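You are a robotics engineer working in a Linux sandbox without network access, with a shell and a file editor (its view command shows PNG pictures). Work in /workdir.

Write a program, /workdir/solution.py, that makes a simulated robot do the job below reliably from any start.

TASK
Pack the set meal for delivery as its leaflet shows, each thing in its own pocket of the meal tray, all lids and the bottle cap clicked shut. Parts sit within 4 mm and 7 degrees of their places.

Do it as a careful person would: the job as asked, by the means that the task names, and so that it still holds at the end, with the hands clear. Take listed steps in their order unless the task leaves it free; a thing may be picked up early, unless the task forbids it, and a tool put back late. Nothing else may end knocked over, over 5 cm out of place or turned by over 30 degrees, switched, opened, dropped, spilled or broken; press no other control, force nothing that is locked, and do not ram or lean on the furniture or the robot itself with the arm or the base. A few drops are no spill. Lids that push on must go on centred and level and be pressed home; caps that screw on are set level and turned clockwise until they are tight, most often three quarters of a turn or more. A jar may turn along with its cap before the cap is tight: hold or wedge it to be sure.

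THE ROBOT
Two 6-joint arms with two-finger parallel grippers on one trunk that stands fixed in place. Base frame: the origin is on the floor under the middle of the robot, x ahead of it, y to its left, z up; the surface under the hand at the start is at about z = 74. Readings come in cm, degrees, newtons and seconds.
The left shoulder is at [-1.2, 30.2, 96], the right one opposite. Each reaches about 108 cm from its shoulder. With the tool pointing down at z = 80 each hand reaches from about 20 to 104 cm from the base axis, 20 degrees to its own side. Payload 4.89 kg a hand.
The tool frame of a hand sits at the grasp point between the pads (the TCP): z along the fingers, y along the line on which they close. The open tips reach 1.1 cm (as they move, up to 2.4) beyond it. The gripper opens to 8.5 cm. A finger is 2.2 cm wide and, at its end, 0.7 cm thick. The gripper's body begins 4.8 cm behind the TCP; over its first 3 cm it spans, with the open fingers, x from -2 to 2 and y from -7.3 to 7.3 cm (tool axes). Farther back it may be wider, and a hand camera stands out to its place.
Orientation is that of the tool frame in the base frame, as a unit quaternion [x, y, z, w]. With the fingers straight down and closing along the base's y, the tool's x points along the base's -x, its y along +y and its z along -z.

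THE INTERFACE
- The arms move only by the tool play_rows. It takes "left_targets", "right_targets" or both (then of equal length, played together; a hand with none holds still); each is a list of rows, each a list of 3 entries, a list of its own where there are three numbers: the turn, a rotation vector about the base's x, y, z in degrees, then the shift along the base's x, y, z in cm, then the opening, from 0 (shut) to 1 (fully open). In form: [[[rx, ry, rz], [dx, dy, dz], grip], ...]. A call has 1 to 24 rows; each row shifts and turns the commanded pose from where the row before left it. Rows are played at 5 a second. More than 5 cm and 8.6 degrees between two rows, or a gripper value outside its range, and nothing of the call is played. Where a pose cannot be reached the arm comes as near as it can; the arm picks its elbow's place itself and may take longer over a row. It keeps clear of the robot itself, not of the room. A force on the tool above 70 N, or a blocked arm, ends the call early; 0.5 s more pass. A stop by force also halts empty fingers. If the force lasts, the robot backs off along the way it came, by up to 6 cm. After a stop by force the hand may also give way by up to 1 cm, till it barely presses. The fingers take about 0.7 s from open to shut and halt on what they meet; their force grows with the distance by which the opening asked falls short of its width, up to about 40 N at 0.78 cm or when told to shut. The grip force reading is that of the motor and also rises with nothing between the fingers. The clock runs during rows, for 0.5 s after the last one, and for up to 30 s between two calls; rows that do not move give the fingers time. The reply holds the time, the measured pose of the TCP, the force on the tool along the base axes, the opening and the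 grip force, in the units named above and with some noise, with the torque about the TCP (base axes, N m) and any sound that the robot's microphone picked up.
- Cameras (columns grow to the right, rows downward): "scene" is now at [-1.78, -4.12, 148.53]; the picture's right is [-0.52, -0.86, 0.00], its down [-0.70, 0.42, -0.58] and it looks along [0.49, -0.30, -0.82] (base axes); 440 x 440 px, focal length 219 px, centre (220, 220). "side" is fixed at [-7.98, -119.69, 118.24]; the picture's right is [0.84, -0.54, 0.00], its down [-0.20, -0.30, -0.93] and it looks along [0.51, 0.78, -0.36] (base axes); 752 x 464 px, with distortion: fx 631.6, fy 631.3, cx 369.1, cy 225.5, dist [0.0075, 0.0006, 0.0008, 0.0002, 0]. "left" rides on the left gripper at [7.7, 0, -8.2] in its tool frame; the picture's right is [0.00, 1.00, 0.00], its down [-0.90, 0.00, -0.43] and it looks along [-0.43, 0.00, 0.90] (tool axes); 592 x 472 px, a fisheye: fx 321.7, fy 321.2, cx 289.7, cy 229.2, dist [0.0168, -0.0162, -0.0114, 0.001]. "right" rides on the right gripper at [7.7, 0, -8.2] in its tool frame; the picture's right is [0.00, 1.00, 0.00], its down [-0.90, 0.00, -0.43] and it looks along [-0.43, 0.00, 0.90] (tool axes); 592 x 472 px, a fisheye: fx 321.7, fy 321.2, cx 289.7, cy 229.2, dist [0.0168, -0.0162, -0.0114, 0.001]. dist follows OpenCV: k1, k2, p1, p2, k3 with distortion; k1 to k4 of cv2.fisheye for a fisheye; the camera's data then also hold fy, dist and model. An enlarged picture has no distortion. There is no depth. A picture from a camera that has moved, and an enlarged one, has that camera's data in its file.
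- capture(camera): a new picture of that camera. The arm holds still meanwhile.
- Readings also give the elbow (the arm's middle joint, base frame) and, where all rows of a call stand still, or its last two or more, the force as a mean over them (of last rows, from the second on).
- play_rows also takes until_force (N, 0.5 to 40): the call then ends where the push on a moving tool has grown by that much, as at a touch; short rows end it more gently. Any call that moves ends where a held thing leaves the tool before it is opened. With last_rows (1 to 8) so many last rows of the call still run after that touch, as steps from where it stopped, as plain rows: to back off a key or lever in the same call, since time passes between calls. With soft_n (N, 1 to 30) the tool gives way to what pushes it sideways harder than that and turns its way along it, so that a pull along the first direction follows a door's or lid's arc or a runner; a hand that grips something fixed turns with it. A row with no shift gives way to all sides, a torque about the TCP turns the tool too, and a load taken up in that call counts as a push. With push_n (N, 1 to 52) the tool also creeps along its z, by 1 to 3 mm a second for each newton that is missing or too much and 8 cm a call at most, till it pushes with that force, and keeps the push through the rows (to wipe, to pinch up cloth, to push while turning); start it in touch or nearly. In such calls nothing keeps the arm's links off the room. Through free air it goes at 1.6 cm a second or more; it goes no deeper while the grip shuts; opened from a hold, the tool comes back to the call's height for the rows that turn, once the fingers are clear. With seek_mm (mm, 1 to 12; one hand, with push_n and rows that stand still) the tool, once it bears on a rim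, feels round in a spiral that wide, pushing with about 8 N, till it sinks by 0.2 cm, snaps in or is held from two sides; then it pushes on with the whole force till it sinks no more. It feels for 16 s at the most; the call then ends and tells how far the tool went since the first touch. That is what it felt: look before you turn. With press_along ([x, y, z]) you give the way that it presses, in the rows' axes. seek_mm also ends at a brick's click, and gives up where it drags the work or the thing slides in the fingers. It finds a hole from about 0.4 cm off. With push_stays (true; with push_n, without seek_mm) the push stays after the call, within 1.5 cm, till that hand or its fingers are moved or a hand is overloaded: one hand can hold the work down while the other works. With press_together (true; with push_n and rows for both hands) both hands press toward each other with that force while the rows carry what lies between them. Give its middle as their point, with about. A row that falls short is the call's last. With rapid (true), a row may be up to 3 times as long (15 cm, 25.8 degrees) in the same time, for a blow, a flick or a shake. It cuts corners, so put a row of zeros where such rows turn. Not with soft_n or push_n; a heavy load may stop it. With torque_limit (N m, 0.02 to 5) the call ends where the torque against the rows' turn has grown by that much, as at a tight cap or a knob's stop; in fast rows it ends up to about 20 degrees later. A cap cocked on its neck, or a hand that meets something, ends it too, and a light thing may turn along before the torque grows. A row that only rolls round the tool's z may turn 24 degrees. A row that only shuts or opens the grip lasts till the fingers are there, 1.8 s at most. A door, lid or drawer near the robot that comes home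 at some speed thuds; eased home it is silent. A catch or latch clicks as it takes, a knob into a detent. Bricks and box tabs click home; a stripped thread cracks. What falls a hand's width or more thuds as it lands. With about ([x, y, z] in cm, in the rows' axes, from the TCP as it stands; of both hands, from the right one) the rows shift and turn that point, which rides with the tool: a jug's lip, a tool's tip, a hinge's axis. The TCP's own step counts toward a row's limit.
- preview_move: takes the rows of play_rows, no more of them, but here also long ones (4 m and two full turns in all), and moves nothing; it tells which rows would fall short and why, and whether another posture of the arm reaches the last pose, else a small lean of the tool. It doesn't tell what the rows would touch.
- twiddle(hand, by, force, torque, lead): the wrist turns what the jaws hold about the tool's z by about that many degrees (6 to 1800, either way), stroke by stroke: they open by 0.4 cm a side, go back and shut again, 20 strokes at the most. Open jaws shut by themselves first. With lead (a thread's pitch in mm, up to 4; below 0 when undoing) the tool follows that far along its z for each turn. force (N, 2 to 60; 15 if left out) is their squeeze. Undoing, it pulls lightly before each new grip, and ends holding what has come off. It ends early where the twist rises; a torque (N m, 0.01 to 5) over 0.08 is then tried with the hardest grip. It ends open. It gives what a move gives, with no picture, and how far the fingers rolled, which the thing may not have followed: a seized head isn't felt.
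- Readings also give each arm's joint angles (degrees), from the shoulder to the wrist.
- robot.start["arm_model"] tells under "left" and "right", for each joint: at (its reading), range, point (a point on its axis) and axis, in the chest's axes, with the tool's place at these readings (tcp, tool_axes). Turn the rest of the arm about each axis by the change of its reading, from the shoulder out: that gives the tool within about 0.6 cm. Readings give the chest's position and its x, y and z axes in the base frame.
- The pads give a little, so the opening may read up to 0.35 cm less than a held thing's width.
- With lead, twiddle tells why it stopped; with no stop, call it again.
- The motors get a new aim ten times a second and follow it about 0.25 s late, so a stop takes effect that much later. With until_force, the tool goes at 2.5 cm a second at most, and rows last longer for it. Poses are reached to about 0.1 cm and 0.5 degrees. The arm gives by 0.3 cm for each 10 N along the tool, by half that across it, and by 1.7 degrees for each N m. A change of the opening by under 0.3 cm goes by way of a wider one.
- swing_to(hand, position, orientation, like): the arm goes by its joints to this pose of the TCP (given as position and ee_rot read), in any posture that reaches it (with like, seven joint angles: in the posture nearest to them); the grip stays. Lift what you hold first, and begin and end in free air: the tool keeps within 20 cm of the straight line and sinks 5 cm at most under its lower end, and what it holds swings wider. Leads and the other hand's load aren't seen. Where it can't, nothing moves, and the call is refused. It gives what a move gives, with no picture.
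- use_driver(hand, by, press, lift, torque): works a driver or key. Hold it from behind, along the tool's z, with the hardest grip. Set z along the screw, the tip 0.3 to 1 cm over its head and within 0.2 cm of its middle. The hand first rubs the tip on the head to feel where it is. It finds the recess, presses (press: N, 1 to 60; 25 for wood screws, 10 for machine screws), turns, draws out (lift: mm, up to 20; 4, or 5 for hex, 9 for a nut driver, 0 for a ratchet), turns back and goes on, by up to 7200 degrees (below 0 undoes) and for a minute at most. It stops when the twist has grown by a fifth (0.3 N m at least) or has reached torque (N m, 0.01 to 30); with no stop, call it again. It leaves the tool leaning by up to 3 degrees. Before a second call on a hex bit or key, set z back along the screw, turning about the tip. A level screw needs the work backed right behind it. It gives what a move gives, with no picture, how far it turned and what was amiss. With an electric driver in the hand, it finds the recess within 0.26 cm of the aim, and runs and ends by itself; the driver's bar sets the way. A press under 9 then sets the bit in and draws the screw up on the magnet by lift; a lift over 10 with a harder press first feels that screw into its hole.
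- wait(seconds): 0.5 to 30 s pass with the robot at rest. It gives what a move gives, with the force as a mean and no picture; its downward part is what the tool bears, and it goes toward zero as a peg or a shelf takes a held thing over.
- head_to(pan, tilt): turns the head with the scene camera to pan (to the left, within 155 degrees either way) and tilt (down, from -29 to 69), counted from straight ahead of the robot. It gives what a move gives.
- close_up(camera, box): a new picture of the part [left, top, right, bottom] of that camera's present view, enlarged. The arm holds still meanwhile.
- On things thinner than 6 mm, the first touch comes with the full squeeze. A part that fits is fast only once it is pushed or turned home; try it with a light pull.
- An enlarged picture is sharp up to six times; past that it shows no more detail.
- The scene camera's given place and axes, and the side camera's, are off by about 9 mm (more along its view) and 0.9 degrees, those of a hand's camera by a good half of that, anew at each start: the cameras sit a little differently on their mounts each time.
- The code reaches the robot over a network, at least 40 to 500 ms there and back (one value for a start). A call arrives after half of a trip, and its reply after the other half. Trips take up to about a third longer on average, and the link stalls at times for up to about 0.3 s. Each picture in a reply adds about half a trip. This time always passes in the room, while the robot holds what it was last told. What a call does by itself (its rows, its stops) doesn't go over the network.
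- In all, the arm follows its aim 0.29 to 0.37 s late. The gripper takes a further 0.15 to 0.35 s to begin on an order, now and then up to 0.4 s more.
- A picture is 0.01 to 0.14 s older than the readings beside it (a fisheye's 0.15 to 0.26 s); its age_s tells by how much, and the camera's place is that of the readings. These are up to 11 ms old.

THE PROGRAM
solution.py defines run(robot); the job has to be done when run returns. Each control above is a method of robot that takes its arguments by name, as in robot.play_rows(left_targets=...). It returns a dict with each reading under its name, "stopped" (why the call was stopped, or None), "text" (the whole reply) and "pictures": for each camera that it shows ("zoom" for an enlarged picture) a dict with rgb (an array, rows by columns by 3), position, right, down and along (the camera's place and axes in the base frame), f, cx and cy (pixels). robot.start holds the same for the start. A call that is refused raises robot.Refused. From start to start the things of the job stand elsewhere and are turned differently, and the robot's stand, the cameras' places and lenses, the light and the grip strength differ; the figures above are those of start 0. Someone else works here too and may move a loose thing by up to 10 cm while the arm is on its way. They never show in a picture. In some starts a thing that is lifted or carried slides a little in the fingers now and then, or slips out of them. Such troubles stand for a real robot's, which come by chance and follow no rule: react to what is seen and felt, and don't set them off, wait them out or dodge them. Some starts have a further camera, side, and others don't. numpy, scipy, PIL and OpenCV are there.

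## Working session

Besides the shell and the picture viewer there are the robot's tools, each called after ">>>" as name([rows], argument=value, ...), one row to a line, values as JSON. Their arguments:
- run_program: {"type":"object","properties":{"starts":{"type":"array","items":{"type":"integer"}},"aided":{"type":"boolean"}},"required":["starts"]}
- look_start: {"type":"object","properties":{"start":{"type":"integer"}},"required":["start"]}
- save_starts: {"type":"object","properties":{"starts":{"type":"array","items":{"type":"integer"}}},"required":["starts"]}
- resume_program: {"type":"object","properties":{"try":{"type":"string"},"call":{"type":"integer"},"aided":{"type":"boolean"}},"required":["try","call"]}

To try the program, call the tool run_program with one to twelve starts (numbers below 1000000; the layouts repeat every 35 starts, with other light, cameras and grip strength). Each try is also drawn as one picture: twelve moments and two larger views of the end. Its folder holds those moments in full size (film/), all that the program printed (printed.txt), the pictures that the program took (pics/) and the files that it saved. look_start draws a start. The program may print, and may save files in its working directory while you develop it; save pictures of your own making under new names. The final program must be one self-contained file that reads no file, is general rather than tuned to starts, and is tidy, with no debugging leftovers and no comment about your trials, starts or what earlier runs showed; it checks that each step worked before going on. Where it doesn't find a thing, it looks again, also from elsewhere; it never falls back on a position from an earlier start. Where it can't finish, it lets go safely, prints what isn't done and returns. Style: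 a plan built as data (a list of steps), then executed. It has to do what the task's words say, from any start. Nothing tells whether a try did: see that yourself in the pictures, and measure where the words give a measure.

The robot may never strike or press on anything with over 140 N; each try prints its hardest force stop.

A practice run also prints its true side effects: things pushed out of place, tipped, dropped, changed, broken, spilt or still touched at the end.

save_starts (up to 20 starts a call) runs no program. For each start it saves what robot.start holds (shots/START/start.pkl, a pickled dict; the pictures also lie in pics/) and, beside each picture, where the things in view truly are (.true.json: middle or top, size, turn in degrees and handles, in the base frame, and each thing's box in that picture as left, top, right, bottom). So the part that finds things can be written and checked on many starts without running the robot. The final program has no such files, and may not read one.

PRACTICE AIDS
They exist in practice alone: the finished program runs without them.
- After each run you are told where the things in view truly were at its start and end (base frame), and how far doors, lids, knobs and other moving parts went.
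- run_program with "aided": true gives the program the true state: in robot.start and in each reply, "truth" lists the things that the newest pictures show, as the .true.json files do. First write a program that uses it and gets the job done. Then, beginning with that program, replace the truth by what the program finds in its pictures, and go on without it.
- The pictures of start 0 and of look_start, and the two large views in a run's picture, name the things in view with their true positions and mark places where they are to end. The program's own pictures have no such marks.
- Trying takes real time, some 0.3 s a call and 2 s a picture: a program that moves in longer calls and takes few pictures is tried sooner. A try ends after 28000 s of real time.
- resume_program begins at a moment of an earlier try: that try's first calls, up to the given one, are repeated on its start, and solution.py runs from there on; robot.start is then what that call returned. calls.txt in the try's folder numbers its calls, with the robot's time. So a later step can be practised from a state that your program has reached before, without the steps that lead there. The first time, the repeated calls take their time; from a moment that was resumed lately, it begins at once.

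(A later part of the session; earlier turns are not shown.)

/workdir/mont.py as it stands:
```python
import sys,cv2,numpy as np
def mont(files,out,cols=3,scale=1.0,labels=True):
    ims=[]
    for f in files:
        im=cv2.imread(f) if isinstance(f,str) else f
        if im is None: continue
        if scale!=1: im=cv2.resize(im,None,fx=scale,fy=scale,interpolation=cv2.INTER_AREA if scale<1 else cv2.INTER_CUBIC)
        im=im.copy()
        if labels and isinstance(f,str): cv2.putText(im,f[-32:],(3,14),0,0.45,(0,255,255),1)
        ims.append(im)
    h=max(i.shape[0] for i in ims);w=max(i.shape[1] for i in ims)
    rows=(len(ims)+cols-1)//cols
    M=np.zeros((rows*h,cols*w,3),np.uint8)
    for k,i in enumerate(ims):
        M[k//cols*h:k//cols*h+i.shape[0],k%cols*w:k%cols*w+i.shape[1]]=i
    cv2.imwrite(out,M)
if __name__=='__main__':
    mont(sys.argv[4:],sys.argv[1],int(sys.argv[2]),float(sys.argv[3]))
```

View /workdir/m3x.png

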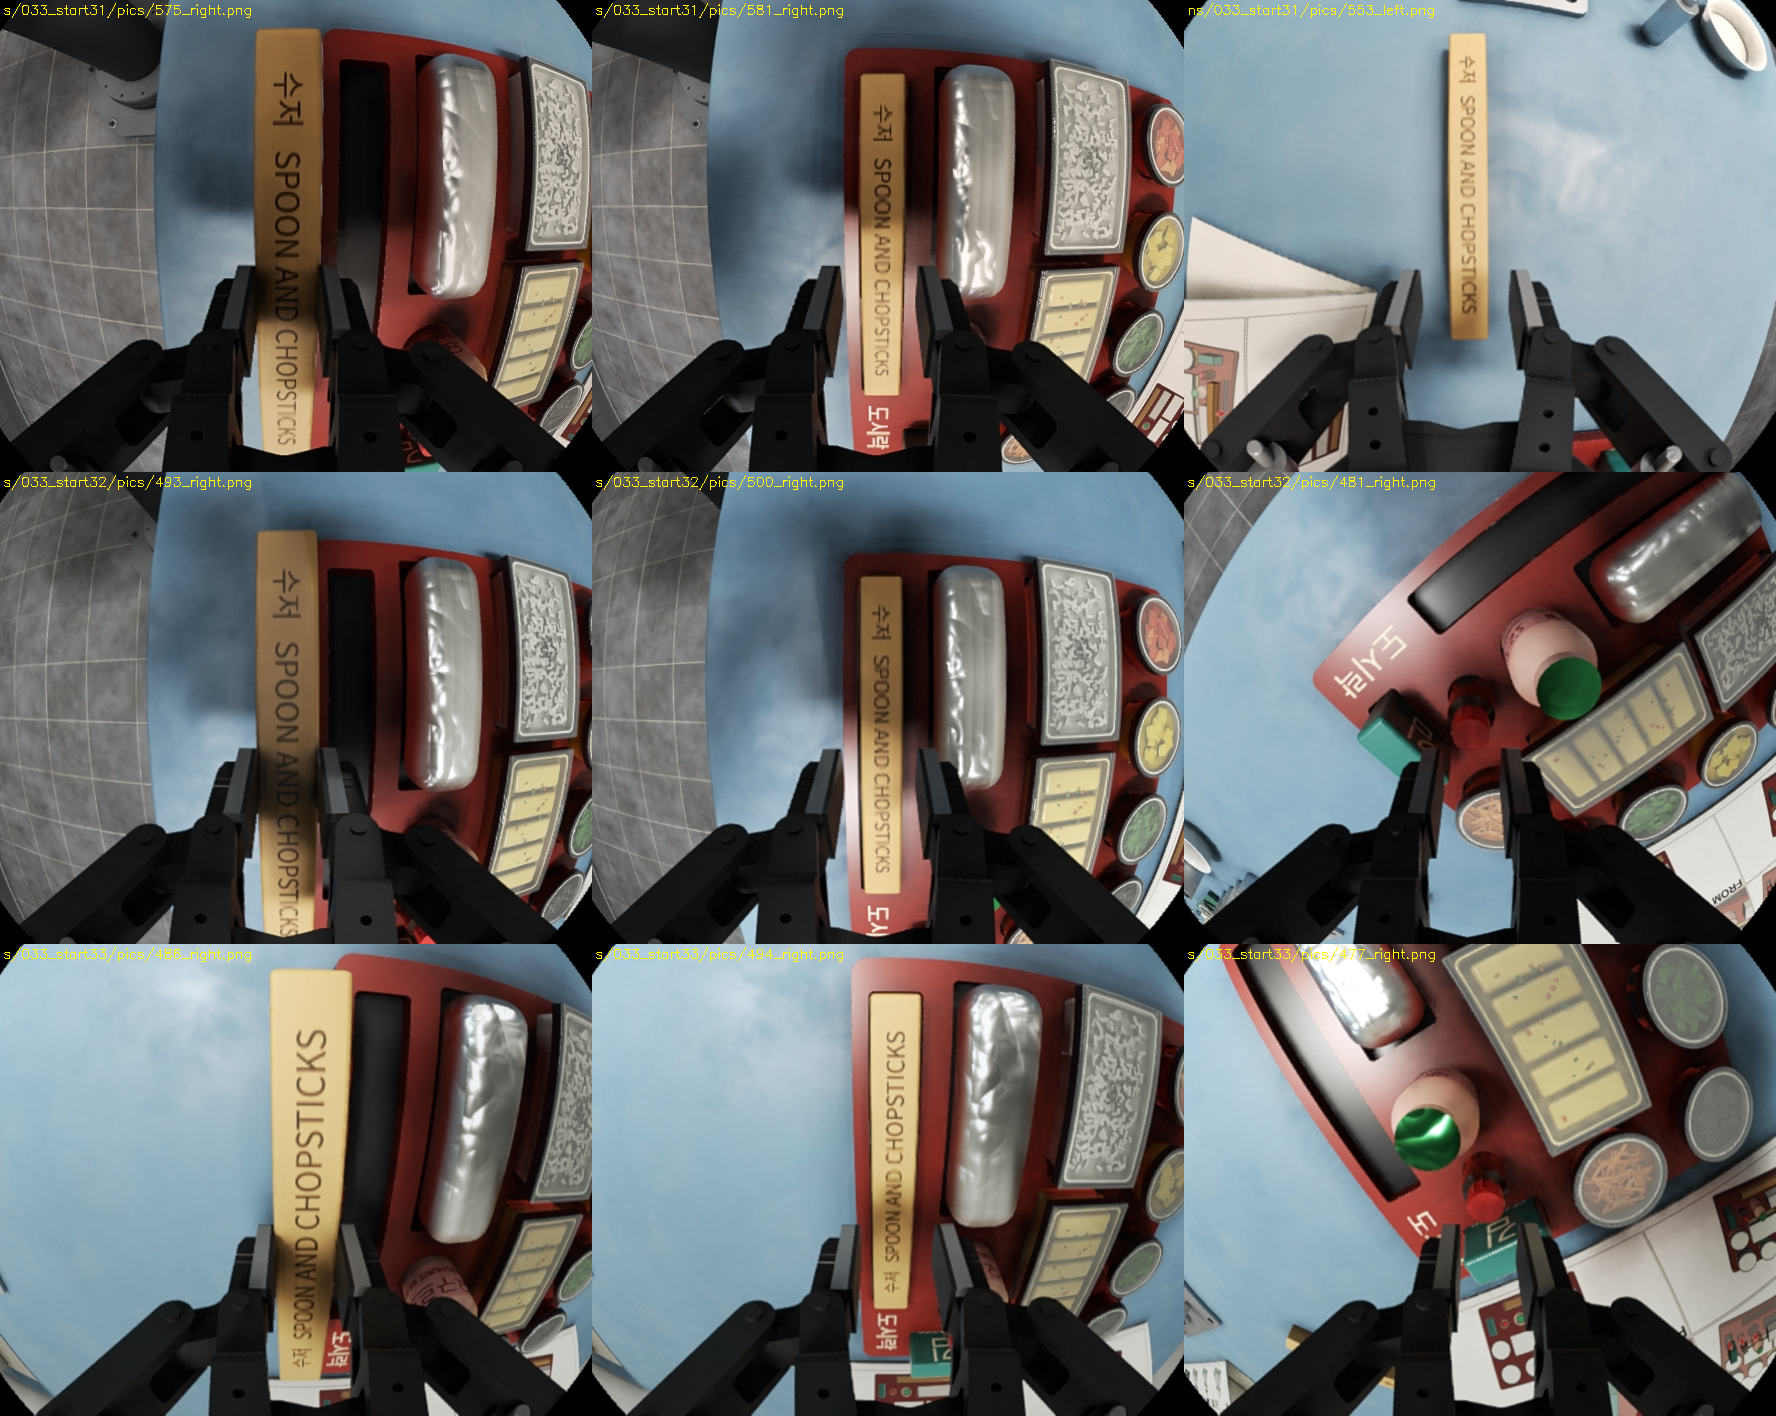

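```bash
cd /workdir && sed -n 120,260p src/a_head.py; cat src/d_find.py
```

```text
        return any(ring.bulge for ring in self.rings)

    @property
    def middle(self):
        return np.array([0, 0, self.height / 2])

    def corners(self, margin=0.0):
        """Points round its foot and its top, in its own frame."""
        rim = outline(self.length + 2 * margin, self.width and self.width + 2 * margin, step=1.5)[0]
        return np.vstack([lift3(rim, 0.0), lift3(rim, self.height + margin)])

    def span(self, turn):
        """Its width between fingers that stand at this turn from its long axis."""
        return self.width if self.width and abs(wrap(turn, 180)) < 60 else self.length


def cup(name, colour):
    rings = (Ring(3.8, 5.17, inside=LIGHTER), Ring(3.79, 4.855, inside=DARKER),
             Ring(3.25, 4.99, side="near", inside=LIGHTER), Ring(0.15, 4.4, side="near"))
    sides = (Face(1.7, 4.7, 3.3, colour, 0.5, 0.5), Face(3.52, 2.6, 0.56, WHITE, 0.3, out=2.4))
    return Kind(name, 5.1, 0, 3.8, 1.8, (3.0, 3.8), (Face(3.8, 4.9, 0, colour),), rings, sides=sides)


def tub(name, colour):
    rings = (Ring(3.8, 10.08, 5.255, 0.6, inside=LIGHTER), Ring(3.76, 9.79, 4.995, 0.5, inside=DARKER))
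    return Kind(name, 10.0, 5.2, 3.8, 1.8, (3.0, 3.8), (Face(3.8, 10.0, 5.2, colour),), rings)


def lid(name, long, wide, count):
    def ring(z, less, side, inside):
        return Ring(z, long - less, wide and wide - less, 0.15, side, inside)

    smoky = Colour(tint=(-0.3, 0.9), saturation=(-1, 0.27), light=(-0.5, 0.45))
    rings = (ring(1.0, 0.02, "far", ANY), ring(0.85, 0.14, "far", DARKER),
             ring(0.81, 0.0, "near", LIGHTER), ring(0.05, 0.06, "near", DARKER))
    return Kind(name, long, wide, 1.0, 0.15, (0.0, 1.0), (Face(1.0, long, wide, smoky, 0.8, 0.0),), rings,
                count=count, sink=0.8, see_through=True)


PALE = Colour(saturation=(-1, 0.13), light=(0.04, 9), tint=(-9, 0.5))
DARK = Colour(saturation=(-1, 0.3), light=(-9, -0.25), tint=(-9, 0.4))
GLOSSY_DARK = replace(DARK, light=(-9, 0.0))
BROWN = replace(GLOSSY_DARK, saturation=(-1, 0.5))
WHITE = Colour(saturation=(-1, 0.2), light=(-0.05, 9), tint=(-9, 0.6))
PINK = Colour((-60, 20), (0.04, 0.6), (-0.5, 9))
TEAL = Colour((167, 205), (0.2, 9))
RED = Colour((-25, 20), (0.25, 9))
KINDS = {kind.name: kind for kind in (
    cup("kimchi", Colour((-39, -5), (0.25, 9))),
    cup("carrot", Colour((-73, -39), (0.25, 9))),
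    cup("radish", Colour((-105, -73), (0.25, 9))),
    cup("spinach", Colour((-155, -107), (0.25, 9))),
    cup("beans", DARK),
    tub("rice", PALE),
    tub("omelette", Colour((-115, -55), (0.07, 0.45), (-0.05, 9))),
    lid("cup lid", 5.7, 0, 5),
    lid("tub lid", 10.68, 5.88, 2),
    Kind("roll", 12.8, 4.0, 3.8, 1.5, (1.5, 2.6), (Face(2.8, 12.6, 3.8, PALE, 0.3, 0.7),),
         (Ring(2.47, 10.2, 1.4, side="far", bulge=1.3),)),
    Kind("yoghurt", 3.8, 0, 7.5, 3.2, (3.2, 5.3), (Face(7.5, 2.4, 0, Colour((-170, -125), (0.45, 9))),),
         (Ring(7.52, 2.42), Ring(0.16, 3.78, side="near")),
         sides=(Face(2.7, 3.9, 5.4, PINK), Face(6.9, 2.4, 1.2, PINK))),
    Kind("soy", 2.4, 0, 5.0, 1.6, (1.6, 3.2), (Face(2.2, 2.5, 0, GLOSSY_DARK, 0.05, 0.5), Face(4.8, 1.2, 0, WHITE)),
         (Ring(4.83, 1.09), Ring(3.95, 1.13, side="near", inside=LIGHTER),
          Ring(3.45, 2.41), Ring(0.0, 2.42, side="near")),
         sides=(Face(1.8, 2.5, 3.6, BROWN), Face(4.4, 1.15, 0.9, WHITE))),
    Kind("seaweed", 5.2, 2.2, 4.5, 2.0, (2.0, 4.2), (Face(4.4, 5.1, 2.1, TEAL, 0.6), Face(2.2, 5.2, 2.2, TEAL, 0.1)),
         (Ring(4.41, 5.05, 2.15, 0.3, "far"), Ring(0.2, 5.03, 1.99, 0.3, "near")),
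         sides=(Face(2.25, 5.15, 4.45, TEAL, 0.7, out=1.1),)),
    Kind("cutlery", 20.0, 2.4, 2.2, 1.3, (1.3, 2.2), (Face(2.2, 20.0, 2.4, Colour((-92, -52), (0.13, 9))),),
         (Ring(2.15, 19.9, 2.35, 0.3),)),
    Kind("cap", 1.75, 0, 1.3, 0.2, (0.2, 1.3), (Face(1.2, 1.7, 0, RED, 0.35),),
         (Ring(1.3, 1.71, side="far"), Ring(1.3, 1.71, side="near", inside=LIGHTER), Ring(0.0, 1.74, side="near")),
         sink=1.0, sides=(Face(0.65, 1.75, 1.3, RED),), hollow=True),
)}


@dataclass(frozen=True)
class Step:
    """Put a thing of this kind into its pocket, or press it onto the packed thing named by `onto`."""
    kind: str
    onto: str = ""

    def __str__(self):
        return f"{self.kind} onto {self.onto}" if self.onto else f"{self.kind} into its pocket"


CUPS, TUBS = ("kimchi", "radish", "spinach", "beans", "carrot"), ("rice", "omelette")
PLAN = [
    *(Step(name) for name in CUPS),
    *(Step("cup lid", onto=name) for name in CUPS),
    *(Step(name) for name in TUBS),
    *(Step("tub lid", onto=name) for name in TUBS),
    *(Step(name) for name in ("roll", "yoghurt", "soy", "seaweed")),
    Step("cap", onto="soy"),
    Step("cutlery"),
]


# ---------------------------------------------------------------- the things

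LEAST_MATCH, CLEAR_MATCH = 0.3, 0.56
LEAST_FIT, CLEAR_FIT = 0.16, 0.36
SLID_GAIN = 1.15  # a thing counts as slid in the fingers where that fits its picture so much better, or more


@dataclass(eq=False)
class Thing:
    kind: Kind
    xy: np.ndarray
    yaw: float
    foot: float
    score: float = 1.0

    @property
    def pose(self):
        return Pose(lift3(self.xy, self.foot), turn3("z", self.yaw))

    @property
    def top(self):
        return self.foot + self.kind.height

    def hull(self, margin=0.0):
        return self.pose.carry(self.kind.corners(margin))

    def gap(self, xy):
        """Distance of points from its footprint."""
        return outside((xy - self.xy) @ turn2(self.yaw), self.kind.length, self.kind.width)


def colour_features(rgb, table_light):
    tone = chroma(rgb)
    light = np.log((rgb[..., 0] + rgb[..., 1] + rgb[..., 2] + 36) / (3 * table_light + 28))
    return np.concatenate([tone, light[..., None], (tone @ TABLE_TINT / (TABLE_TINT @ TABLE_TINT))[..., None]], -1)


def within(value, limits, softness):
    return np.clip(np.minimum(value - limits[0], limits[1] - value) / softness + 0.5, 0, 1)


def colour_match(features, colour):
    match = (within(length(features[..., :2]), colour.saturation, 0.07)
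             * within(features[..., 2], colour.light, 0.12) * within(features[..., 3], colour.tint, 0.25))
    if colour.hue:
        middle = np.mean(colour.hue)
        match = match * within(middle + wrap(bearing(features[..., :2]) - middle), colour.hue, 10.0)
    return match


def bare_table(view, tint=0.33):
    """The pixels that show nothing but the table: of its tint, and without outlines."""
    rgb = cv2.GaussianBlur(view.rgb, (0, 0), 1.0)
    clipped = view.picture["rgb"][..., 2] > 245
    rgb[..., 2] = np.where(clipped, np.maximum(rgb[..., 2], 1.7 * rgb[..., 1] - 0.7 * rgb[..., 0]), rgb[..., 2])
    features = colour_features(rgb, view.table_light)
    astray = length(features[..., :2] - features[..., 3:] * TABLE_TINT)
    slope = np.hypot(*np.gradient(features[..., 2]))
    return (features[..., 3] > tint) & (astray < 0.08) & (features[..., 2] > -1.0) & (slope < 0.022) & (view.usable > 0)


def bare_share(views, grid, tint):
    """For each cell, the share of the views of it that show bare table there."""
    votes = count = 0
    for view in views:
        bare, seen = view.read(view.plane(grid, TABLE)[0], bare_table(view, tint).astype(np.float32))
        votes, count = votes + bare * seen, count + seen
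    return votes / np.maximum(count, 1)


class Layer:
    """What several views agree on in one level plane: colours, and edges with their (doubled) direction."""

    def __init__(self, views, grid, z):
        colours, edges = (np.zeros((grid.size, grid.size, depth), np.float32) for depth in (4, 2))
        weight = np.zeros((grid.size, grid.size), np.float32)
        for view in views:
            pixels, steep = view.plane(grid, z)
            rgb, seen = view.read(pixels, view.rgb)
            trust = cv2.erode(seen.astype(np.float32), np.ones((5, 5))) * steep ** 2
            if not trust.any():
                continue
            left, top, wide, high = cv2.boundingRect((trust > 0).astype(np.uint8))
            part = np.s_[top:top + high, left:left + wide]
            rgb, trust = cv2.GaussianBlur(rgb[part], (0, 0), 0.7), trust[part]
            dx, dy = (cv2.Sobel(rgb, -1, *order, scale=1 / 8) for order in ((1, 0), (0, 1)))
            xx, yy, xy = (np.einsum("ijk,ijk->ij", a, b) for a, b in ((dx, dx), (dy, dy), (dx, dy)))
            colours[part] += colour_features(rgb, view.table_light) * trust[..., None]
            edges[part] += np.stack([xx - yy, 2 * xy], -1) * (trust / (xx + yy + 80.0))[..., None]
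            weight[part] += trust
        self.grid, self.seen = grid, weight > 1e-3
        self.colours, self.edges = (total / np.maximum(weight, 1e-4)[..., None] for total in (colours, edges))

    def match(self, face, yaws):
        """For each turn, a map of how well this face fits at each cell (0 to 1)."""
        cell = self.grid.cell
        patch = Grid(np.zeros(2), np.hypot(face.length, face.width) / 2 + 1.6, cell).xy
        coloured = colour_match(self.colours, face.colour) * self.seen
        narrow = face.width or face.length
        for yaw in yaws:
            edge = outside(patch @ turn2(yaw), face.length, face.width)
            slope = np.stack(np.gradient(edge)[::-1], -1)
            line = np.exp(-(edge / (0.8 * cell)) ** 2)
            double = heading(2 * bearing(slope)) * (line / line.sum())[..., None]
            core, halo = edge < -0.15 * narrow, (edge > min(0.5, 0.2 * narrow)) & (edge < min(1.5, 0.6 * narrow))
            crisp = sum(correlate(self.edges[..., k], double[..., k]) for k in (0, 1))
            blob = correlate(coloured, core / core.sum() - face.apart * halo / halo.sum())
            yield np.maximum(crisp, 0) ** face.crisp * np.maximum(blob, 0) ** (1 - face.crisp)


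def spot_things(views, kinds, grid, foot, allowed=True):
    """The likeliest places of things of these kinds that stand at height `foot`, best first."""
    layers = {z: Layer(views, grid, foot + z) for z in {face.z for kind in kinds for face in kind.faces}}
    bare = np.minimum(4 * bare_share(views, grid, 0.4), 1)
    found = []
    for kind in kinds:
        yaws = np.arange(0, 180, min(8.0, 60 / kind.length) if kind.width else 180)
        best, turns = np.zeros((2, grid.size, grid.size))
        for yaw, *scores in zip(yaws, *(layers[face.z].match(face, yaws) for face in kind.faces)):
            score = np.prod(scores, 0) ** (1 / len(scores)) * allowed
            turns[score > best] = yaw
            best = np.maximum(best, score)
        for _ in range(kind.count + 7):
            at = np.unravel_index(best.argmax(), best.shape)
            thing = Thing(kind, grid.xy[at].copy(), float(turns[at]), foot, float(best[at]))
            gap = thing.gap(grid.xy)
            best[gap < 1.0] = 0
            if foot == TABLE:
                thing.score *= min(0.3 + 1.4 * bare[(gap > 1.0) & (gap < 2.5)].mean(), 1)
            found.append(thing)
    return sorted(found, key=lambda thing: -thing.score)


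def choose_apart(candidates, wanted, standing, least):
    """The best candidates that make up the wanted kinds without overlapping each other or what is known to stand."""
    chosen, wanted = [], list(wanted)
    for thing in candidates:
        rim = thing.hull(-0.3)[:, :2]
        clear = all(other.gap(rim).min() > 0 and thing.gap(other.xy) > 0 for other in standing + chosen)
        if thing.kind in wanted and thing.score > least and clear:
            wanted.remove(thing.kind)
            chosen.append(thing)
    return chosen


class Trace:
    """A thing's rings as one view should show them: points, pixels, outward normals in the picture, and shading."""

    def __init__(self, view, kind, pose):
        eye, parts = pose.inverse().carry(view.place), []
        for ring in kind.rings:
            points, normals = outline(ring.length, ring.width, ring.corner + 0.1, 0.15)
            if ring.bulge:
                fan = heading(np.arange(3, 360, 6))
                points = np.vstack([points, np.sign(fan) * (ring.length / 2, ring.width / 2)])
                normals = np.vstack([normals, fan])
            points, normals = lift3(points, ring.z), lift3(normals, 0.0)
            facing = (normals * (eye - points)).sum(1) / length(eye - points)
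            above = eye[2] > ring.z
            keep = {"near": facing > 0.12, "far": above & (facing < 0.05 * ring.bulge), "all": above & (facing < 1)}
            keep = keep[ring.side]
            outward = np.cross(np.cross((0, 0, 1), normals), eye - points)
            points = points + ring.bulge * outward / length(outward)[:, None]
            parts.append((points[keep], normals[keep], np.full(keep.sum(), ring.inside if above else -ring.inside)))
        points, normals, shading = (np.concatenate(part) for part in zip(*parts))
        pixels = view.project(pose.carry(points))
        along = view.project(pose.carry(points + 0.01 * np.cross((0, 0, 1), normals))) - pixels
        across = along[:, ::-1] * (1, -1) / length(along)[:, None]
        across *= np.sign(((view.project(pose.carry(points + 0.01 * normals)) - pixels) * across).sum(1))[:, None]
        seen = ndimage.map_coordinates(view.usable, pixels.T[::-1], order=0) > 0
        self.view = view
        self.points, self.pixels, self.across, self.shading = points[seen], pixels[seen], across[seen], shading[seen]

    def offsets(self, pose):
        """How many pixels outward each point would lie with the thing in another pose."""
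        return ((self.view.project(pose.carry(self.points)) - self.pixels) * self.across).sum(1)

    def strength(self, steps):
        """How clear an edge of the right shading is (0 to 1), at these pixel steps along each normal."""
        lines = self.pixels[:, None] + self.across[:, None] * steps[:, None]
        along = self.across[:, None, ::-1] * (1, -1)
        rgb = sum(self.view.read((lines + k * along).astype(np.float32), self.view.rgb)[0] for k in (-1.5, 0, 1.5)) / 3
        slope = ndimage.gaussian_filter1d(np.sqrt(rgb + 10), 1.6, axis=1, order=1) / (steps[1] - steps[0])
        outward = slope.sum(-1) / 3 ** 0.5
        strength = np.where(self.shading[:, None] == ANY, length(slope), -self.shading[:, None] * outward).clip(0)
        return strength / (strength + 0.55)


def moved(pose, twist, pivot):
    """The pose shifted by twist[:3] and turned by twist[3:] about a point."""
    turn = Rotation.from_rotvec(twist[3:], degrees=True).as_matrix()
    return Pose(turn @ (pose.place - pivot) + pivot + twist[:3], turn @ pose.axes)


def side_weights(across):
    """One row for each side of an outline that is in view: weights that average over its points."""
    side = np.round(bearing(across) / 90).astype(int) % 4 == np.arange(4)[:, None]
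    side = side[side.sum(1) > 3]
    return side / side.sum(1, keepdims=True)


def fit_thing(views, kind, pose, freedoms, pivot=None, scopes=(1.0, 0.25)):
    """Lays a thing's rings onto the pictures' edges. Each freedom is the largest twist it may have been moved by.

    Returns its pose and how well the rings then lie on clear edges on all sides (0 to 1).
    """
    freedoms, pivot = np.array(freedoms, float), pose.place if pivot is None else pivot
    amounts = np.zeros(len(freedoms))
    for scope in scopes + (0.0, 0.0):
        guess = moved(pose, amounts @ freedoms, pivot)
        traces = [trace for trace in (Trace(view, kind, guess) for view in views) if len(trace.pixels) > 12]
        if not traces:
            return pose, 0.0
        nudged = [moved(guess, 0.01 * twist, pivot) for twist in freedoms]
        effect = 100 * np.hstack([[trace.offsets(other) for other in nudged] for trace in traces]).T
        reach, sides = np.abs(effect).max(0) * scope, side_weights(np.vstack([trace.across for trace in traces]))
        steps = np.arange(-np.ceil(reach.sum()) - 4.5, np.ceil(reach.sum()) + 4.6, 0.5)
        strength = np.vstack([trace.strength(steps) for trace in traces])
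        if scope:
            axes = [np.linspace(-scope, scope, 2 * int(min(np.ceil(r / 1.2), 20)) + 1) for r in reach]
            trials = np.stack(np.meshgrid(*axes), -1).reshape(-1, len(axes))
            some = np.searchsorted(np.cumsum(sides.mean(0)), np.arange(0.005, 1, 0.01))
            at = np.round((trials @ effect[some].T - steps[0]) * 2).astype(int)
            fits = strength[some, at].mean(1) - 0.01 * ((amounts + trials) ** 2).sum(1)
            amounts = amounts + trials[fits.argmax()]
        else:
            at, clear = peak_along(strength[:, 5:-5])
            offsets = steps[5] + at / 2
            change = least_squares(lambda d: np.r_[clear * tamed((effect @ d - offsets) / 0.5), 0.5 * (amounts + d)],
                                   np.zeros(len(amounts))).x
            amounts = amounts + change
    shares = sides @ (clear * np.exp(-(effect @ change - offsets) ** 2))
    return moved(pose, amounts @ freedoms, pivot), float(np.exp(np.log(shares + 0.01).mean()))


def fit_standing(view, thing, shift, turn):
    """The thing as this view shows it, if it stands within `shift` and `turn` of where it is believed to be."""
    kind = thing.kind
    if TABLE < thing.foot < TABLE + TRAY_TOP:
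        kind = replace(kind, rings=[ring for ring in kind.rings if ring.z > kind.sink])
    step = min(shift, 1.0)
    freedoms = [(step, 0, 0, 0, 0, 0), (0, step, 0, 0, 0, 0)] + [(0, 0, 0, 0, 0, turn)] * bool(kind.width)
    starts = Grid(np.zeros(2), shift - step, 1.6).xy.reshape(-1, 2) @ turn2(thing.yaw).T
    pose, score = max((fit_thing([view], kind, thing.pose.shifted(lift3(start, 0.0)), freedoms) for start in starts),
                      key=lambda fit: fit[1])
    return replace(thing, xy=pose.place[:2], yaw=float(bearing(pose.axes[:2, 0])), score=score)


def fills_its_place(view, thing):
    """Whether the picture hides the table all along a thing, as it does unless the thing has been moved."""
    kind = thing.kind
    axis = np.outer(np.linspace(-0.46, 0.46, 24), (kind.faces[0].length, 0))
    bare, seen = view.sample(thing.pose.carry(lift3(axis, kind.faces[0].z))[None], bare_table(view).astype(np.float32))
    return kind.see_through or (thing.score > CLEAR_FIT and (bare * seen).sum() < 1.5)


def shows_hollow(views, kind, pose):
    """Whether a thing that is believed to be in this pose shows a dull inside where its top should be."""
    circles = np.multiply.outer((0.14, 0.41), kind.length * heading(np.arange(0, 360, 15)))
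    circles = pose.carry(lift3(circles, kind.height))
    eyes = [pose.inverse().carry(view.place) for view in views]
    facing = [view for view, eye in zip(views, eyes) if eye[2] > 0.25 * length(eye)]
    reds = [np.median(view.sample(circles)[0] @ (1, -1, 0), 1).clip(1) for view in facing]
    return kind.hollow and 2 * sum(middle < 0.7 * rim for middle, rim in reds) > len(reds)


def fit_held(view, kind, pose):
    """The pose of a thing in the fingers, and its fit. It may have slid or tipped a little between the pads."""
    across, none = view.tool.axes[:, 1], np.zeros(3)
    pivot = view.tool.carry(np.array([0, 0, tip_reach(view.opening) - 0.6]))
    ahead, down = np.r_[np.cross(across, (0, 0, 1)), none], np.array([0, 0, -1.0, 0, 0, 0])
    aside, tip = np.r_[across, none], np.r_[none, across]
    turn = [(0, 0, 0, 0, 0, 2.0)] * bool(kind.width)
    firm, score = fit_thing([view], kind, pose, [0.4 * ahead, 0.3 * aside] + turn)

    def likeliest(starts, freedoms):
        fits = [fit_thing([view], kind, start, freedoms, pivot, scopes=(1.0,)) for start in starts]
        return max(fits, key=lambda fit: fit[1] - 0.04 * length(fit[0].place - pose.place)
                   - 0.6 * length(fit[0].axes[:, 2] - pose.axes[:, 2]))[0]

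    angles = range(-6, 7, 2) if kind.length > 7 else [0]
    twists = [drop * down + shift * ahead for drop in (-0.7, 0, 0.7, 1.4) for shift in (-1.6, -0.8, 0, 0.8, 1.6)]
    slid = likeliest([moved(pose, twist, pivot) for twist in twists + [angle * tip for angle in angles]],
                     [0.5 * ahead, 0.4 * down, 0.25 * aside])
    slid = likeliest([moved(slid, angle / 2 * tip, pivot) for angle in angles], [0.4 * ahead, 0.3 * down] + turn)
    all_ways = [0.5 * ahead, 0.3 * aside, 0.5 * down, 1.5 * tip] + turn
    slid, better = fit_thing([view], kind, slid, all_ways, pivot, scopes=())
    tag_held(view, kind, pose, firm, score, slid, better)  #dbg
    still_held = (slid.inverse() @ view.tool).carry(fingertips(view.opening))[:, 2].min() < kind.widest[1] - 0.15
    gain = SLID_GAIN + 0.3 * min(length(slid.place - firm.place), 1.0)
    return (slid, better) if still_held and better > gain * score + 0.02 else (firm, score)
```

```bash
cd /workdir && for s in 31 32 33; do echo "== $s"; ls runs/033_start$s/pics/*.png | sed 's/.*\///; s/.png//; s/_left/L/; s/_right/R/' | tr '\n' ' '; echo; done; cat src/e_arm.py; cat src/z_dbg.py
```

```text
== 31
000L 000R 000_scene 000_side 005L 008L 010L 014L 017L 024R 027R 029R 033R 036R 040R 045L 048L 050L 053L 055L 057L 060L 062L 065L 069L 072L 078L 086L 088L 094L 101L 104L 108L 120L 122L 130L 136L 139L 148L 154L 157L 166L 173L 175L 181L 189L 191L 199L 212L 215L 221L 232L 239R 253L 255L 257L 260L 262L 281L 283L 285L 287L 289L 292L 296L 306L 308L 314L 320L 324R 331R 336R 342L 350L 359L 365L 370R 378R 387R 393L 395L 397L 399L 401L 416L 418L 420L 423L 425L 430R 434R 441R 446L 452L 460L 463L 469L 471L 474L 477L 483L 491L 496R 504R 515R 517R 524R 532R 534R 539R 548R 553L 568R 575R 581R 
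== 32
000L 000R 000_scene 000_side 006R 009R 011R 015R 018R 025L 028L 030L 034L 037L 040L 042L 045L 049L 052L 059R 062R 066R 068R 070R 077L 082L 090L 096R 104R 111R 113R 120R 131R 133R 141R 148R 150R 159R 167R 171L 177L 184L 187L 190L 193L 200R 205L 213L 220L 225R 230R 235R 237R 246R 253R 258L 266L 273L 278R 286R 292R 294R 303R 311R 313R 322R 329R 331R 337R 345R 352R 360R 370R 376R 382R 385R 391R 398R 400R 407R 414R 418L 421L 423L 427L 429L 437L 447L 452R 458R 464R 466R 473R 481R 484R 493R 500R 
== 33
000L 000R 000_scene 000_side 007R 010R 012R 016R 019R 021R 024R 026R 030R 033R 035R 038R 040R 043R 045R 049R 056R 063R 066R 082R 090R 092R 101R 107R 110R 120R 129R 132R 142R 149R 151R 158R 164R 166R 172R 179R 181R 186R 197R 199R 205R 211R 214R 219R 225R 227R 234R 241R 243R 250R 257R 259R 267R 277R 287R 295R 305R 310R 320R 326R 332R 340R 342R 348R 359R 365R 373R 386R 391R 397R 400R 407R 414R 416R 425R 434R 436R 443R 449R 451R 458R 464R 466R 471R 477R 479R 486R 494R 


# ---------------------------------------------------------------- the arms

ROW_SHIFT, ROW_TURN, MOST_ROWS = 4.4, 8.0, 24
STILL = (np.zeros(3), np.zeros(3))


@dataclass
class Load:
    """A thing in the hand: its pose in the tool frame, and its width between the pads."""
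    kind: Kind
    pose: Pose
    span: float


class Link:
    """The robot, its newest readings and the clicks heard so far."""

    def __init__(self, robot):
        self.robot, self.reading, self.clicks = robot, robot.start, 0

    def call(self, control, **arguments):
        try:
            self.reading = getattr(self.robot, control)(**arguments)
        except self.robot.Refused as refusal:
            raise Trouble(f"{control} was refused: {refusal}") from refusal
        self.clicks += any(word in str(self.reading.get("heard")) for word in ("snap", "click"))
        odd(self.reading, arguments)  #dbg
        return self.reading


class Arm:
    """One arm: what it can reach, and its moves."""

    def __init__(self, link, hand):
        self.link, self.hand = link, hand
        self.mount, self.cast, self.calibrated = np.zeros(6), np.zeros(2), False
        self.bias = np.zeros(3)  # added to its readings, so that both arms agree on where things are
        self.opening, self.load = FULL_OPENING, None
        self.course = np.zeros(2)  # the way it last went over the table, as a vector no longer than 1
        self.shunned = []  # poses that it has failed to get to
        start = link.robot.start
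        self.first_view = View(start, hand, self.pose)
        model = start["arm_model"][hand]
        points, axes = np.array(model["point"]) + start["chest position"], np.array(model["axis"])
        across = axes[1]
        self.base = lift3(points[0, :2], points[1, 2])
        self.upper, self.fore = (length(np.cross(points[b] - points[a], across)) for a, b in ((1, 3), (3, 4)))
        self.wrist_step = abs((points[6] - points[5]) @ axes[5])
        self.tool_length = abs((np.add(model["tcp"], start["chest position"]) - points[5]) @ axes[6])
        self.offset = (points[5] - self.base) @ across

    @property
    def pose(self):
        reading = self.link.reading
        return Pose(self.bias + reading[self.hand + "_position"],
                    Rotation.from_quat(reading[self.hand + "_ee_rot"]).as_matrix())

    @property
    def width(self):
        return self.link.reading[self.hand + "_opening"]

    @property
    def force(self):
        reading = self.link.reading
        return np.array(reading.get(self.hand + "_mean force", reading[self.hand + "_wrist_force"]), float)

    def posture(self, pose):
        """For tool poses: the reach to spare, the last and the first joint's angles, and the joints' places."""
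        along, ahead_axis = pose.axes[..., 2], pose.axes[..., 0]
        wrist = pose.place - self.tool_length * along
        radius = np.maximum(length(wrist[..., :2] - self.base[:2]), abs(self.offset) + 0.01)
        swing = bearing(wrist - self.base) - np.degrees(np.arcsin(self.offset / radius))
        out, across = lift3(heading(swing), 0.0), lift3(heading(swing + 90), 0.0)
        step = np.cross(along, across)
        step /= length(step)[..., None]
        bend = wrist - self.wrist_step * step
        ahead, up = ((bend - self.base) * out).sum(-1), bend[..., 2] - self.base[2]
        span = np.hypot(ahead, up)
        spare = np.minimum(self.upper + self.fore - 0.3 - span, np.minimum(span - 17.0, ahead - 6.0))
        roll = np.degrees(np.arctan2((np.cross(ahead_axis, step) * along).sum(-1), -(step * ahead_axis).sum(-1)))
        rise = np.arctan2(up, ahead) + np.arccos(
            np.clip((self.upper ** 2 + span ** 2 - self.fore ** 2) / (2 * self.upper * span), -1, 1))
        elbow = self.base + self.upper * (out * np.cos(rise)[..., None] + np.multiply.outer(np.sin(rise), (0, 0, 1)))
        return spare, roll, swing, np.stack([elbow, bend - self.offset * across, bend, wrist], -2)

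    def body(self, poses, opening, load):
        """The hand, the load and the arm at these tool poses, as points with their radii."""
        points, radii = hand_shape(round(opening, 1))
        if load:
            corners = load.pose.carry(load.kind.corners())
            points, radii = np.vstack([points, corners]), np.r_[radii, np.zeros(len(corners))]
        points = poses.place[..., None, :] + points @ poses.axes.swapaxes(-1, -2)
        balls = ARM_BLEND @ self.posture(poses)[3]
        return np.concatenate([points, balls], -2), np.r_[radii, np.full(len(ARM_BLEND), 6.0)]

    def reaches(self, pose):
        spare, roll = self.posture(pose)[:2]
        return bool(spare > 0 and abs(roll) < 172)

    def within_reach(self, pose):
        """The pose, drawn toward the middle of the arm's range as far as it takes to reach it."""
        offset = lift3(pose.place[..., :2] - self.base[:2], 0.0)
        way = offset * (np.sign(58.0 - length(offset)) / length(offset))[..., None]
        for _ in range(20):
            spare = self.posture(pose)[0]
            if np.all(spare > 0):
                break
            pose = pose.shifted(way * np.where(spare > 0, 0, np.minimum(0.1 - spare, 4.0))[..., None])
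        return pose

    def polar(self, pose):
        """Radius and bearing from the arm's base, the yaw that does not wind the wrist past its stop, and the lean."""
        offset, swing = pose.place[:2] - self.base[:2], self.posture(pose)[2]
        return np.array([length(offset), bearing(offset), swing + wrap(pose.yaw - swing), pose.lean])

    def strides(self, goal, stride):
        """How many rows the way to a pose takes."""
        a, b = self.polar(self.pose), self.polar(goal)
        way = np.hypot(max(a[0], b[0]) * np.radians(b[1] - a[1]), b[0] - a[0])
        return int(np.ceil(max(way / stride, length(b[2:] - a[2:]) / 7.5, 1)))

    def arcs(self, goal, stride, bends):
        """Level ways to a pose round the arm's base, one for each (bow, swerve) by which it is bent aside."""
        start, share = self.pose, np.linspace(0, 1, self.strides(goal, stride) + 1)
        radius, angle, yaw, lean = np.linspace(self.polar(start), self.polar(goal), len(share)).T
        aside = np.multiply.outer(bends @ np.sin(np.pi * np.outer((1, 2), share)),
                                  heading(bearing(goal.place - start.place) + 90))
        offset = radius[:, None] * heading(angle) + aside
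        return Pose.of(lift3(self.base[:2] + offset, goal.place[2]), yaw + bearing(offset) - angle, lean)

    def rows_through(self, poses, stride=ROW_SHIFT):
        rows, last = [], self.pose
        for pose in poses:
            shift = pose.place - last.place
            turn = Rotation.from_matrix(pose.axes @ last.axes.T).as_rotvec(degrees=True)
            count = int(np.ceil(max(length(shift) / stride, length(turn) / ROW_TURN, 1)))
            rows += [(turn / count, shift / count)] * count
            last = pose
        return rows

    def play(self, rows, **options):
        """Plays (turn, shift) rows with the present grip, as far as the arm reaches; returns what stopped them."""
        grip = min(self.opening / FULL_OPENING, 1.0)
        rows = [[np.round(turn, 4).tolist(), np.round(shift, 4).tolist(), grip] for turn, shift in rows]
        for first in range(0, len(rows), MOST_ROWS):
            before = self.pose.place[:2]
            reply = self.link.call("play_rows", **{self.hand + "_targets": rows[first:first + MOST_ROWS]}, **options)
            shift = self.pose.place[:2] - before
            self.course = shift / max(length(shift), 5.0)
            if self.load and (self.width < self.load.span - 0.6 or "left the tool" in str(reply["stopped"])):
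                name, self.load = self.load.kind.name, None
                raise Trouble(f"the {name} slipped out of the fingers")
            if reply["stopped"] or "out of reach" in reply["text"]:
                return reply["stopped"]
        return None

    def follow(self, poses, stride=ROW_SHIFT, rest=1):
        """Moves through free air and comes to rest. If it is held up, it goes back a part of the way."""
        stopped = self.play(self.rows_through(poses, stride) + [STILL] * rest)
        if stopped or self.pose.apart(poses[-1]) > 2.0:
            self.shunned.append(poses[-1])
            passed = poses[:self.pose.apart(Pose.stack(poses)).argmin()]
            self.play(self.rows_through(passed[::-1][:8], stride))
            raise Trouble(f"the {self.hand} arm did not get through ({stopped or 'out of reach'})")

    def settle(self, goal, tolerance):
        """Moves straight to a pose nearby, and again until the joints' coarse steps leave it within the tolerance."""
        for _ in range(5):
            pose = self.pose
            turned = np.abs(Rotation.from_matrix(goal.axes @ pose.axes.T).as_rotvec(degrees=True)).max() > 0.32
            if not turned and (np.abs(goal.place - pose.place) < (tolerance, tolerance, 0.11)).all():
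                return
            self.follow([goal if turned else Pose(goal.place, pose.axes)], 2.0, 0)

    def feel(self, goal, force, stride):
        """Goes straight to a pose, or until something pushes back; says whether it did."""
        return bool(self.play(self.rows_through([goal], stride), until_force=force))

    def lower(self, z, force, stride):
        return self.feel(self.pose.at_height(z), force, stride)

    def set_opening(self, opening):
        self.opening = opening
        self.play([STILL])

    def look(self):
        reply = self.link.robot.capture(camera=self.hand)
        picture = reply["pictures"][self.hand]
        picture["position"] = self.bias + picture["position"]
        keep(self, reply)  #dbg
        return View(reply, self.hand, self.pose, self.width, self.mount, self.cast)


import pickle, time
np.set_printoptions(precision=2, suppress=True, linewidth=200)
LOG, SHOTS, STATE = [], [], {}
NM = {'kimchi cup':'kimchi','pickled radish cup':'radish','spinach cup':'spinach','braised bean cup':'beans','carrot salad cup':'carrot','rice tub':'rice','rolled omelette tub':'omelette','foil rice roll':'roll','yoghurt drink':'yoghurt','soy sauce bottle':'soy','seaweed packet':'seaweed','cutlery box':'cutlery','round lid':'cup lid'}
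def note(*a):
    LOG.append(' '.join(str(round(x, 2)) if isinstance(x, float) else str(x) for x in a))
def odd(r, arguments):
    STATE['calls'] = STATE.get('calls', 0) + 1
    extra = [l[:260] for l in r['text'].split('\n') if l.strip() and not l.startswith(('left_', 'right_', 'chest', 'head', 'time_s', 'truth')) and 'joints allow a turn' not in l]
    extra = [l for l in extra if not l.startswith('stopped in')]
    if extra or (r['stopped'] and 'as much as was asked' not in r['stopped']): note('     >', r['time_s'], (r['stopped'] or '').replace('the force on the tool changed by as much as was asked', 'touch').split('; the commanded')[0], extra)
def keep(arm, reply):
    picture = reply['pictures'][arm.hand]
    SHOTS.append(dict(hand=arm.hand, pic={k: v for k, v in picture.items() if k != 'rgb'}, jpg=cv2.imencode('.jpg', picture['rgb'], [cv2.IMWRITE_JPEG_QUALITY, 97, cv2.IMWRITE_JPEG_SAMPLING_FACTOR, cv2.IMWRITE_JPEG_SAMPLING_FACTOR_444])[1],
                      place=arm.pose.place, axes=arm.pose.axes, width=arm.width, mount=arm.mount, cast=arm.cast, tags=[], truth=reply.get('truth'), t=arm.link.reading['time_s']))
def plain(t): return dict(kind=t.kind.name, xy=t.xy.copy(), yaw=t.yaw, foot=t.foot, score=t.score)
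def tag_held(view, kind, pose, firm, score, slid, better):
    T = view.tool.inverse()
    d = lambda p, q: np.r_[(T @ q).place - (T @ p).place, Rotation.from_matrix((T @ q).axes @ (T @ p).axes.T).as_rotvec(degrees=True)]
    note('  held #%d' % (len(SHOTS) - 1), d(pose, firm), round(score, 2), 'slid', d(pose, slid), round(better, 2), 'w', view.opening, 'SLID' * (better > SLID_GAIN * score + 0.02))
    if not SHOTS: return
    SHOTS[-1]['tags'].append(('held', kind.name, (pose.place, pose.axes), (firm.place, firm.axes), (slid.place, slid.axes)))
    for t in SHOTS[-1]['truth'] or []:
        if NM.get(t['name']) == kind.name and length(np.array(t['centre']) - pose.place) < 6:
            note('      truth held', (np.array(t['centre']) - pose.carry(np.array([0, 0, kind.height / 2]))) @ view.tool.axes, 'tilt', t['tilt'])
def tag(what, *a):
    n = len(SHOTS) - 1
    SHOTS[-1]['tags'].append((what, plain(a[0]), plain(a[1])))
    more = ''
    for t in SHOTS[-1]['truth'] or []:
        if length(np.array(t['centre'][:2]) - a[1].xy) < 1.5 and NM.get(t['name']) == a[1].kind.name:
            more = '| truth %s %s tilt %s z %s' % (np.array(t['centre'][:2]) - a[1].xy, round(wrap(t['yaw'] - a[1].yaw, 90), 1) if a[1].kind.width else '', t['tilt'], t['foot_top_z'][0])
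    note(' ', what, '#%d' % n, a[1].xy, a[1].xy - a[0].xy, round(a[1].yaw - a[0].yaw, 2), 'fit', round(a[1].score, 2), more)
def tag_fallen(kind, n, centre, known, fits, lying, match):
    P = lambda p: (p.place, p.axes)
    if not SHOTS: return
    SHOTS[-1]['tags'].append(('fallen', kind.name, n, centre, [plain(t) for t in known], [(a, b, P(p)) for a, b, p in fits], lying and P(lying), match))
    tilt = lambda p: round(float(np.degrees(np.arccos(np.clip(p.axes[2, 2], -1, 1)))))
    mid = lambda p: p.carry(np.array([0, 0, kind.height / 2]))
    note('  fallen #%d' % (len(SHOTS) - 1), kind.name, 'about', centre, [(round(float(a / max(b, 1e-6)), 2), round(b, 2), mid(p).round(1).tolist(), tilt(p)) for a, b, p in fits[:2]], lying and ('lying', round(match, 2), mid(lying).round(1).tolist(), tilt(lying)))
    for s in SHOTS[-n:]:
        T = [t for t in s['truth'] or [] if NM.get(t['name']) == kind.name and length(np.array(t['centre'][:2]) - centre) < 20 and all(length(k.xy - t['centre'][:2]) > 1 for k in known if k.kind is kind)]
        if T: note('      truth', [(t['centre'], t['tilt'], t['yaw']) for t in T]); break
def felt(what, arm, goal):
    r = arm.link.reading
    note('  ' + what, (arm.pose.place - goal.place), 'yaw %.2f' % wrap(arm.pose.yaw - goal.yaw), 'F', arm.force, 'T', r[arm.hand + '_wrist_torque'], 'clicks', arm.link.clicks)
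def dump_room(packer):
    r = packer.room
    STATE['room'] = dict(tray=(r.tray.xy, r.tray.yaw), centre=r.grid.centre, heights=r.heights, depth=r.depth, loose=[plain(t) for t in r.loose], n=len(SHOTS),
                         mounts={a.hand: a.mount for a in packer.arms}, casts={a.hand: a.cast for a in packer.arms}, cal={a.hand: a.calibrated for a in packer.arms})
_run = run
def run(robot):
    t0 = time.time(); c0 = time.process_time()
    try:
        _run(robot)
    except Exception:
        import traceback; note(traceback.format_exc()); print(traceback.format_exc()[-600:])
    finally:
        note('real %.0f s cpu %.0f s, %d pictures, %d calls' % (time.time() - t0, time.process_time() - c0, len(SHOTS), STATE.get('calls', 0)))
        open('log.txt', 'w').write('\n'.join(LOG) + '\n')
        pickle.dump(dict(shots=SHOTS, **STATE), open('shots.pkl', 'wb'))
        print(LOG[-1], 'troubles', sum(l.startswith('!!') for l in LOG))
```

```bash
cd /workdir && python mont.py m31.png 4 0.8 $(for n in 370 378 387 393 395 397 399 416 418 420 430 434 441 446 452; do ls runs/033_start31/pics/${n}_*.png; done)
```

```text
(no output)
```

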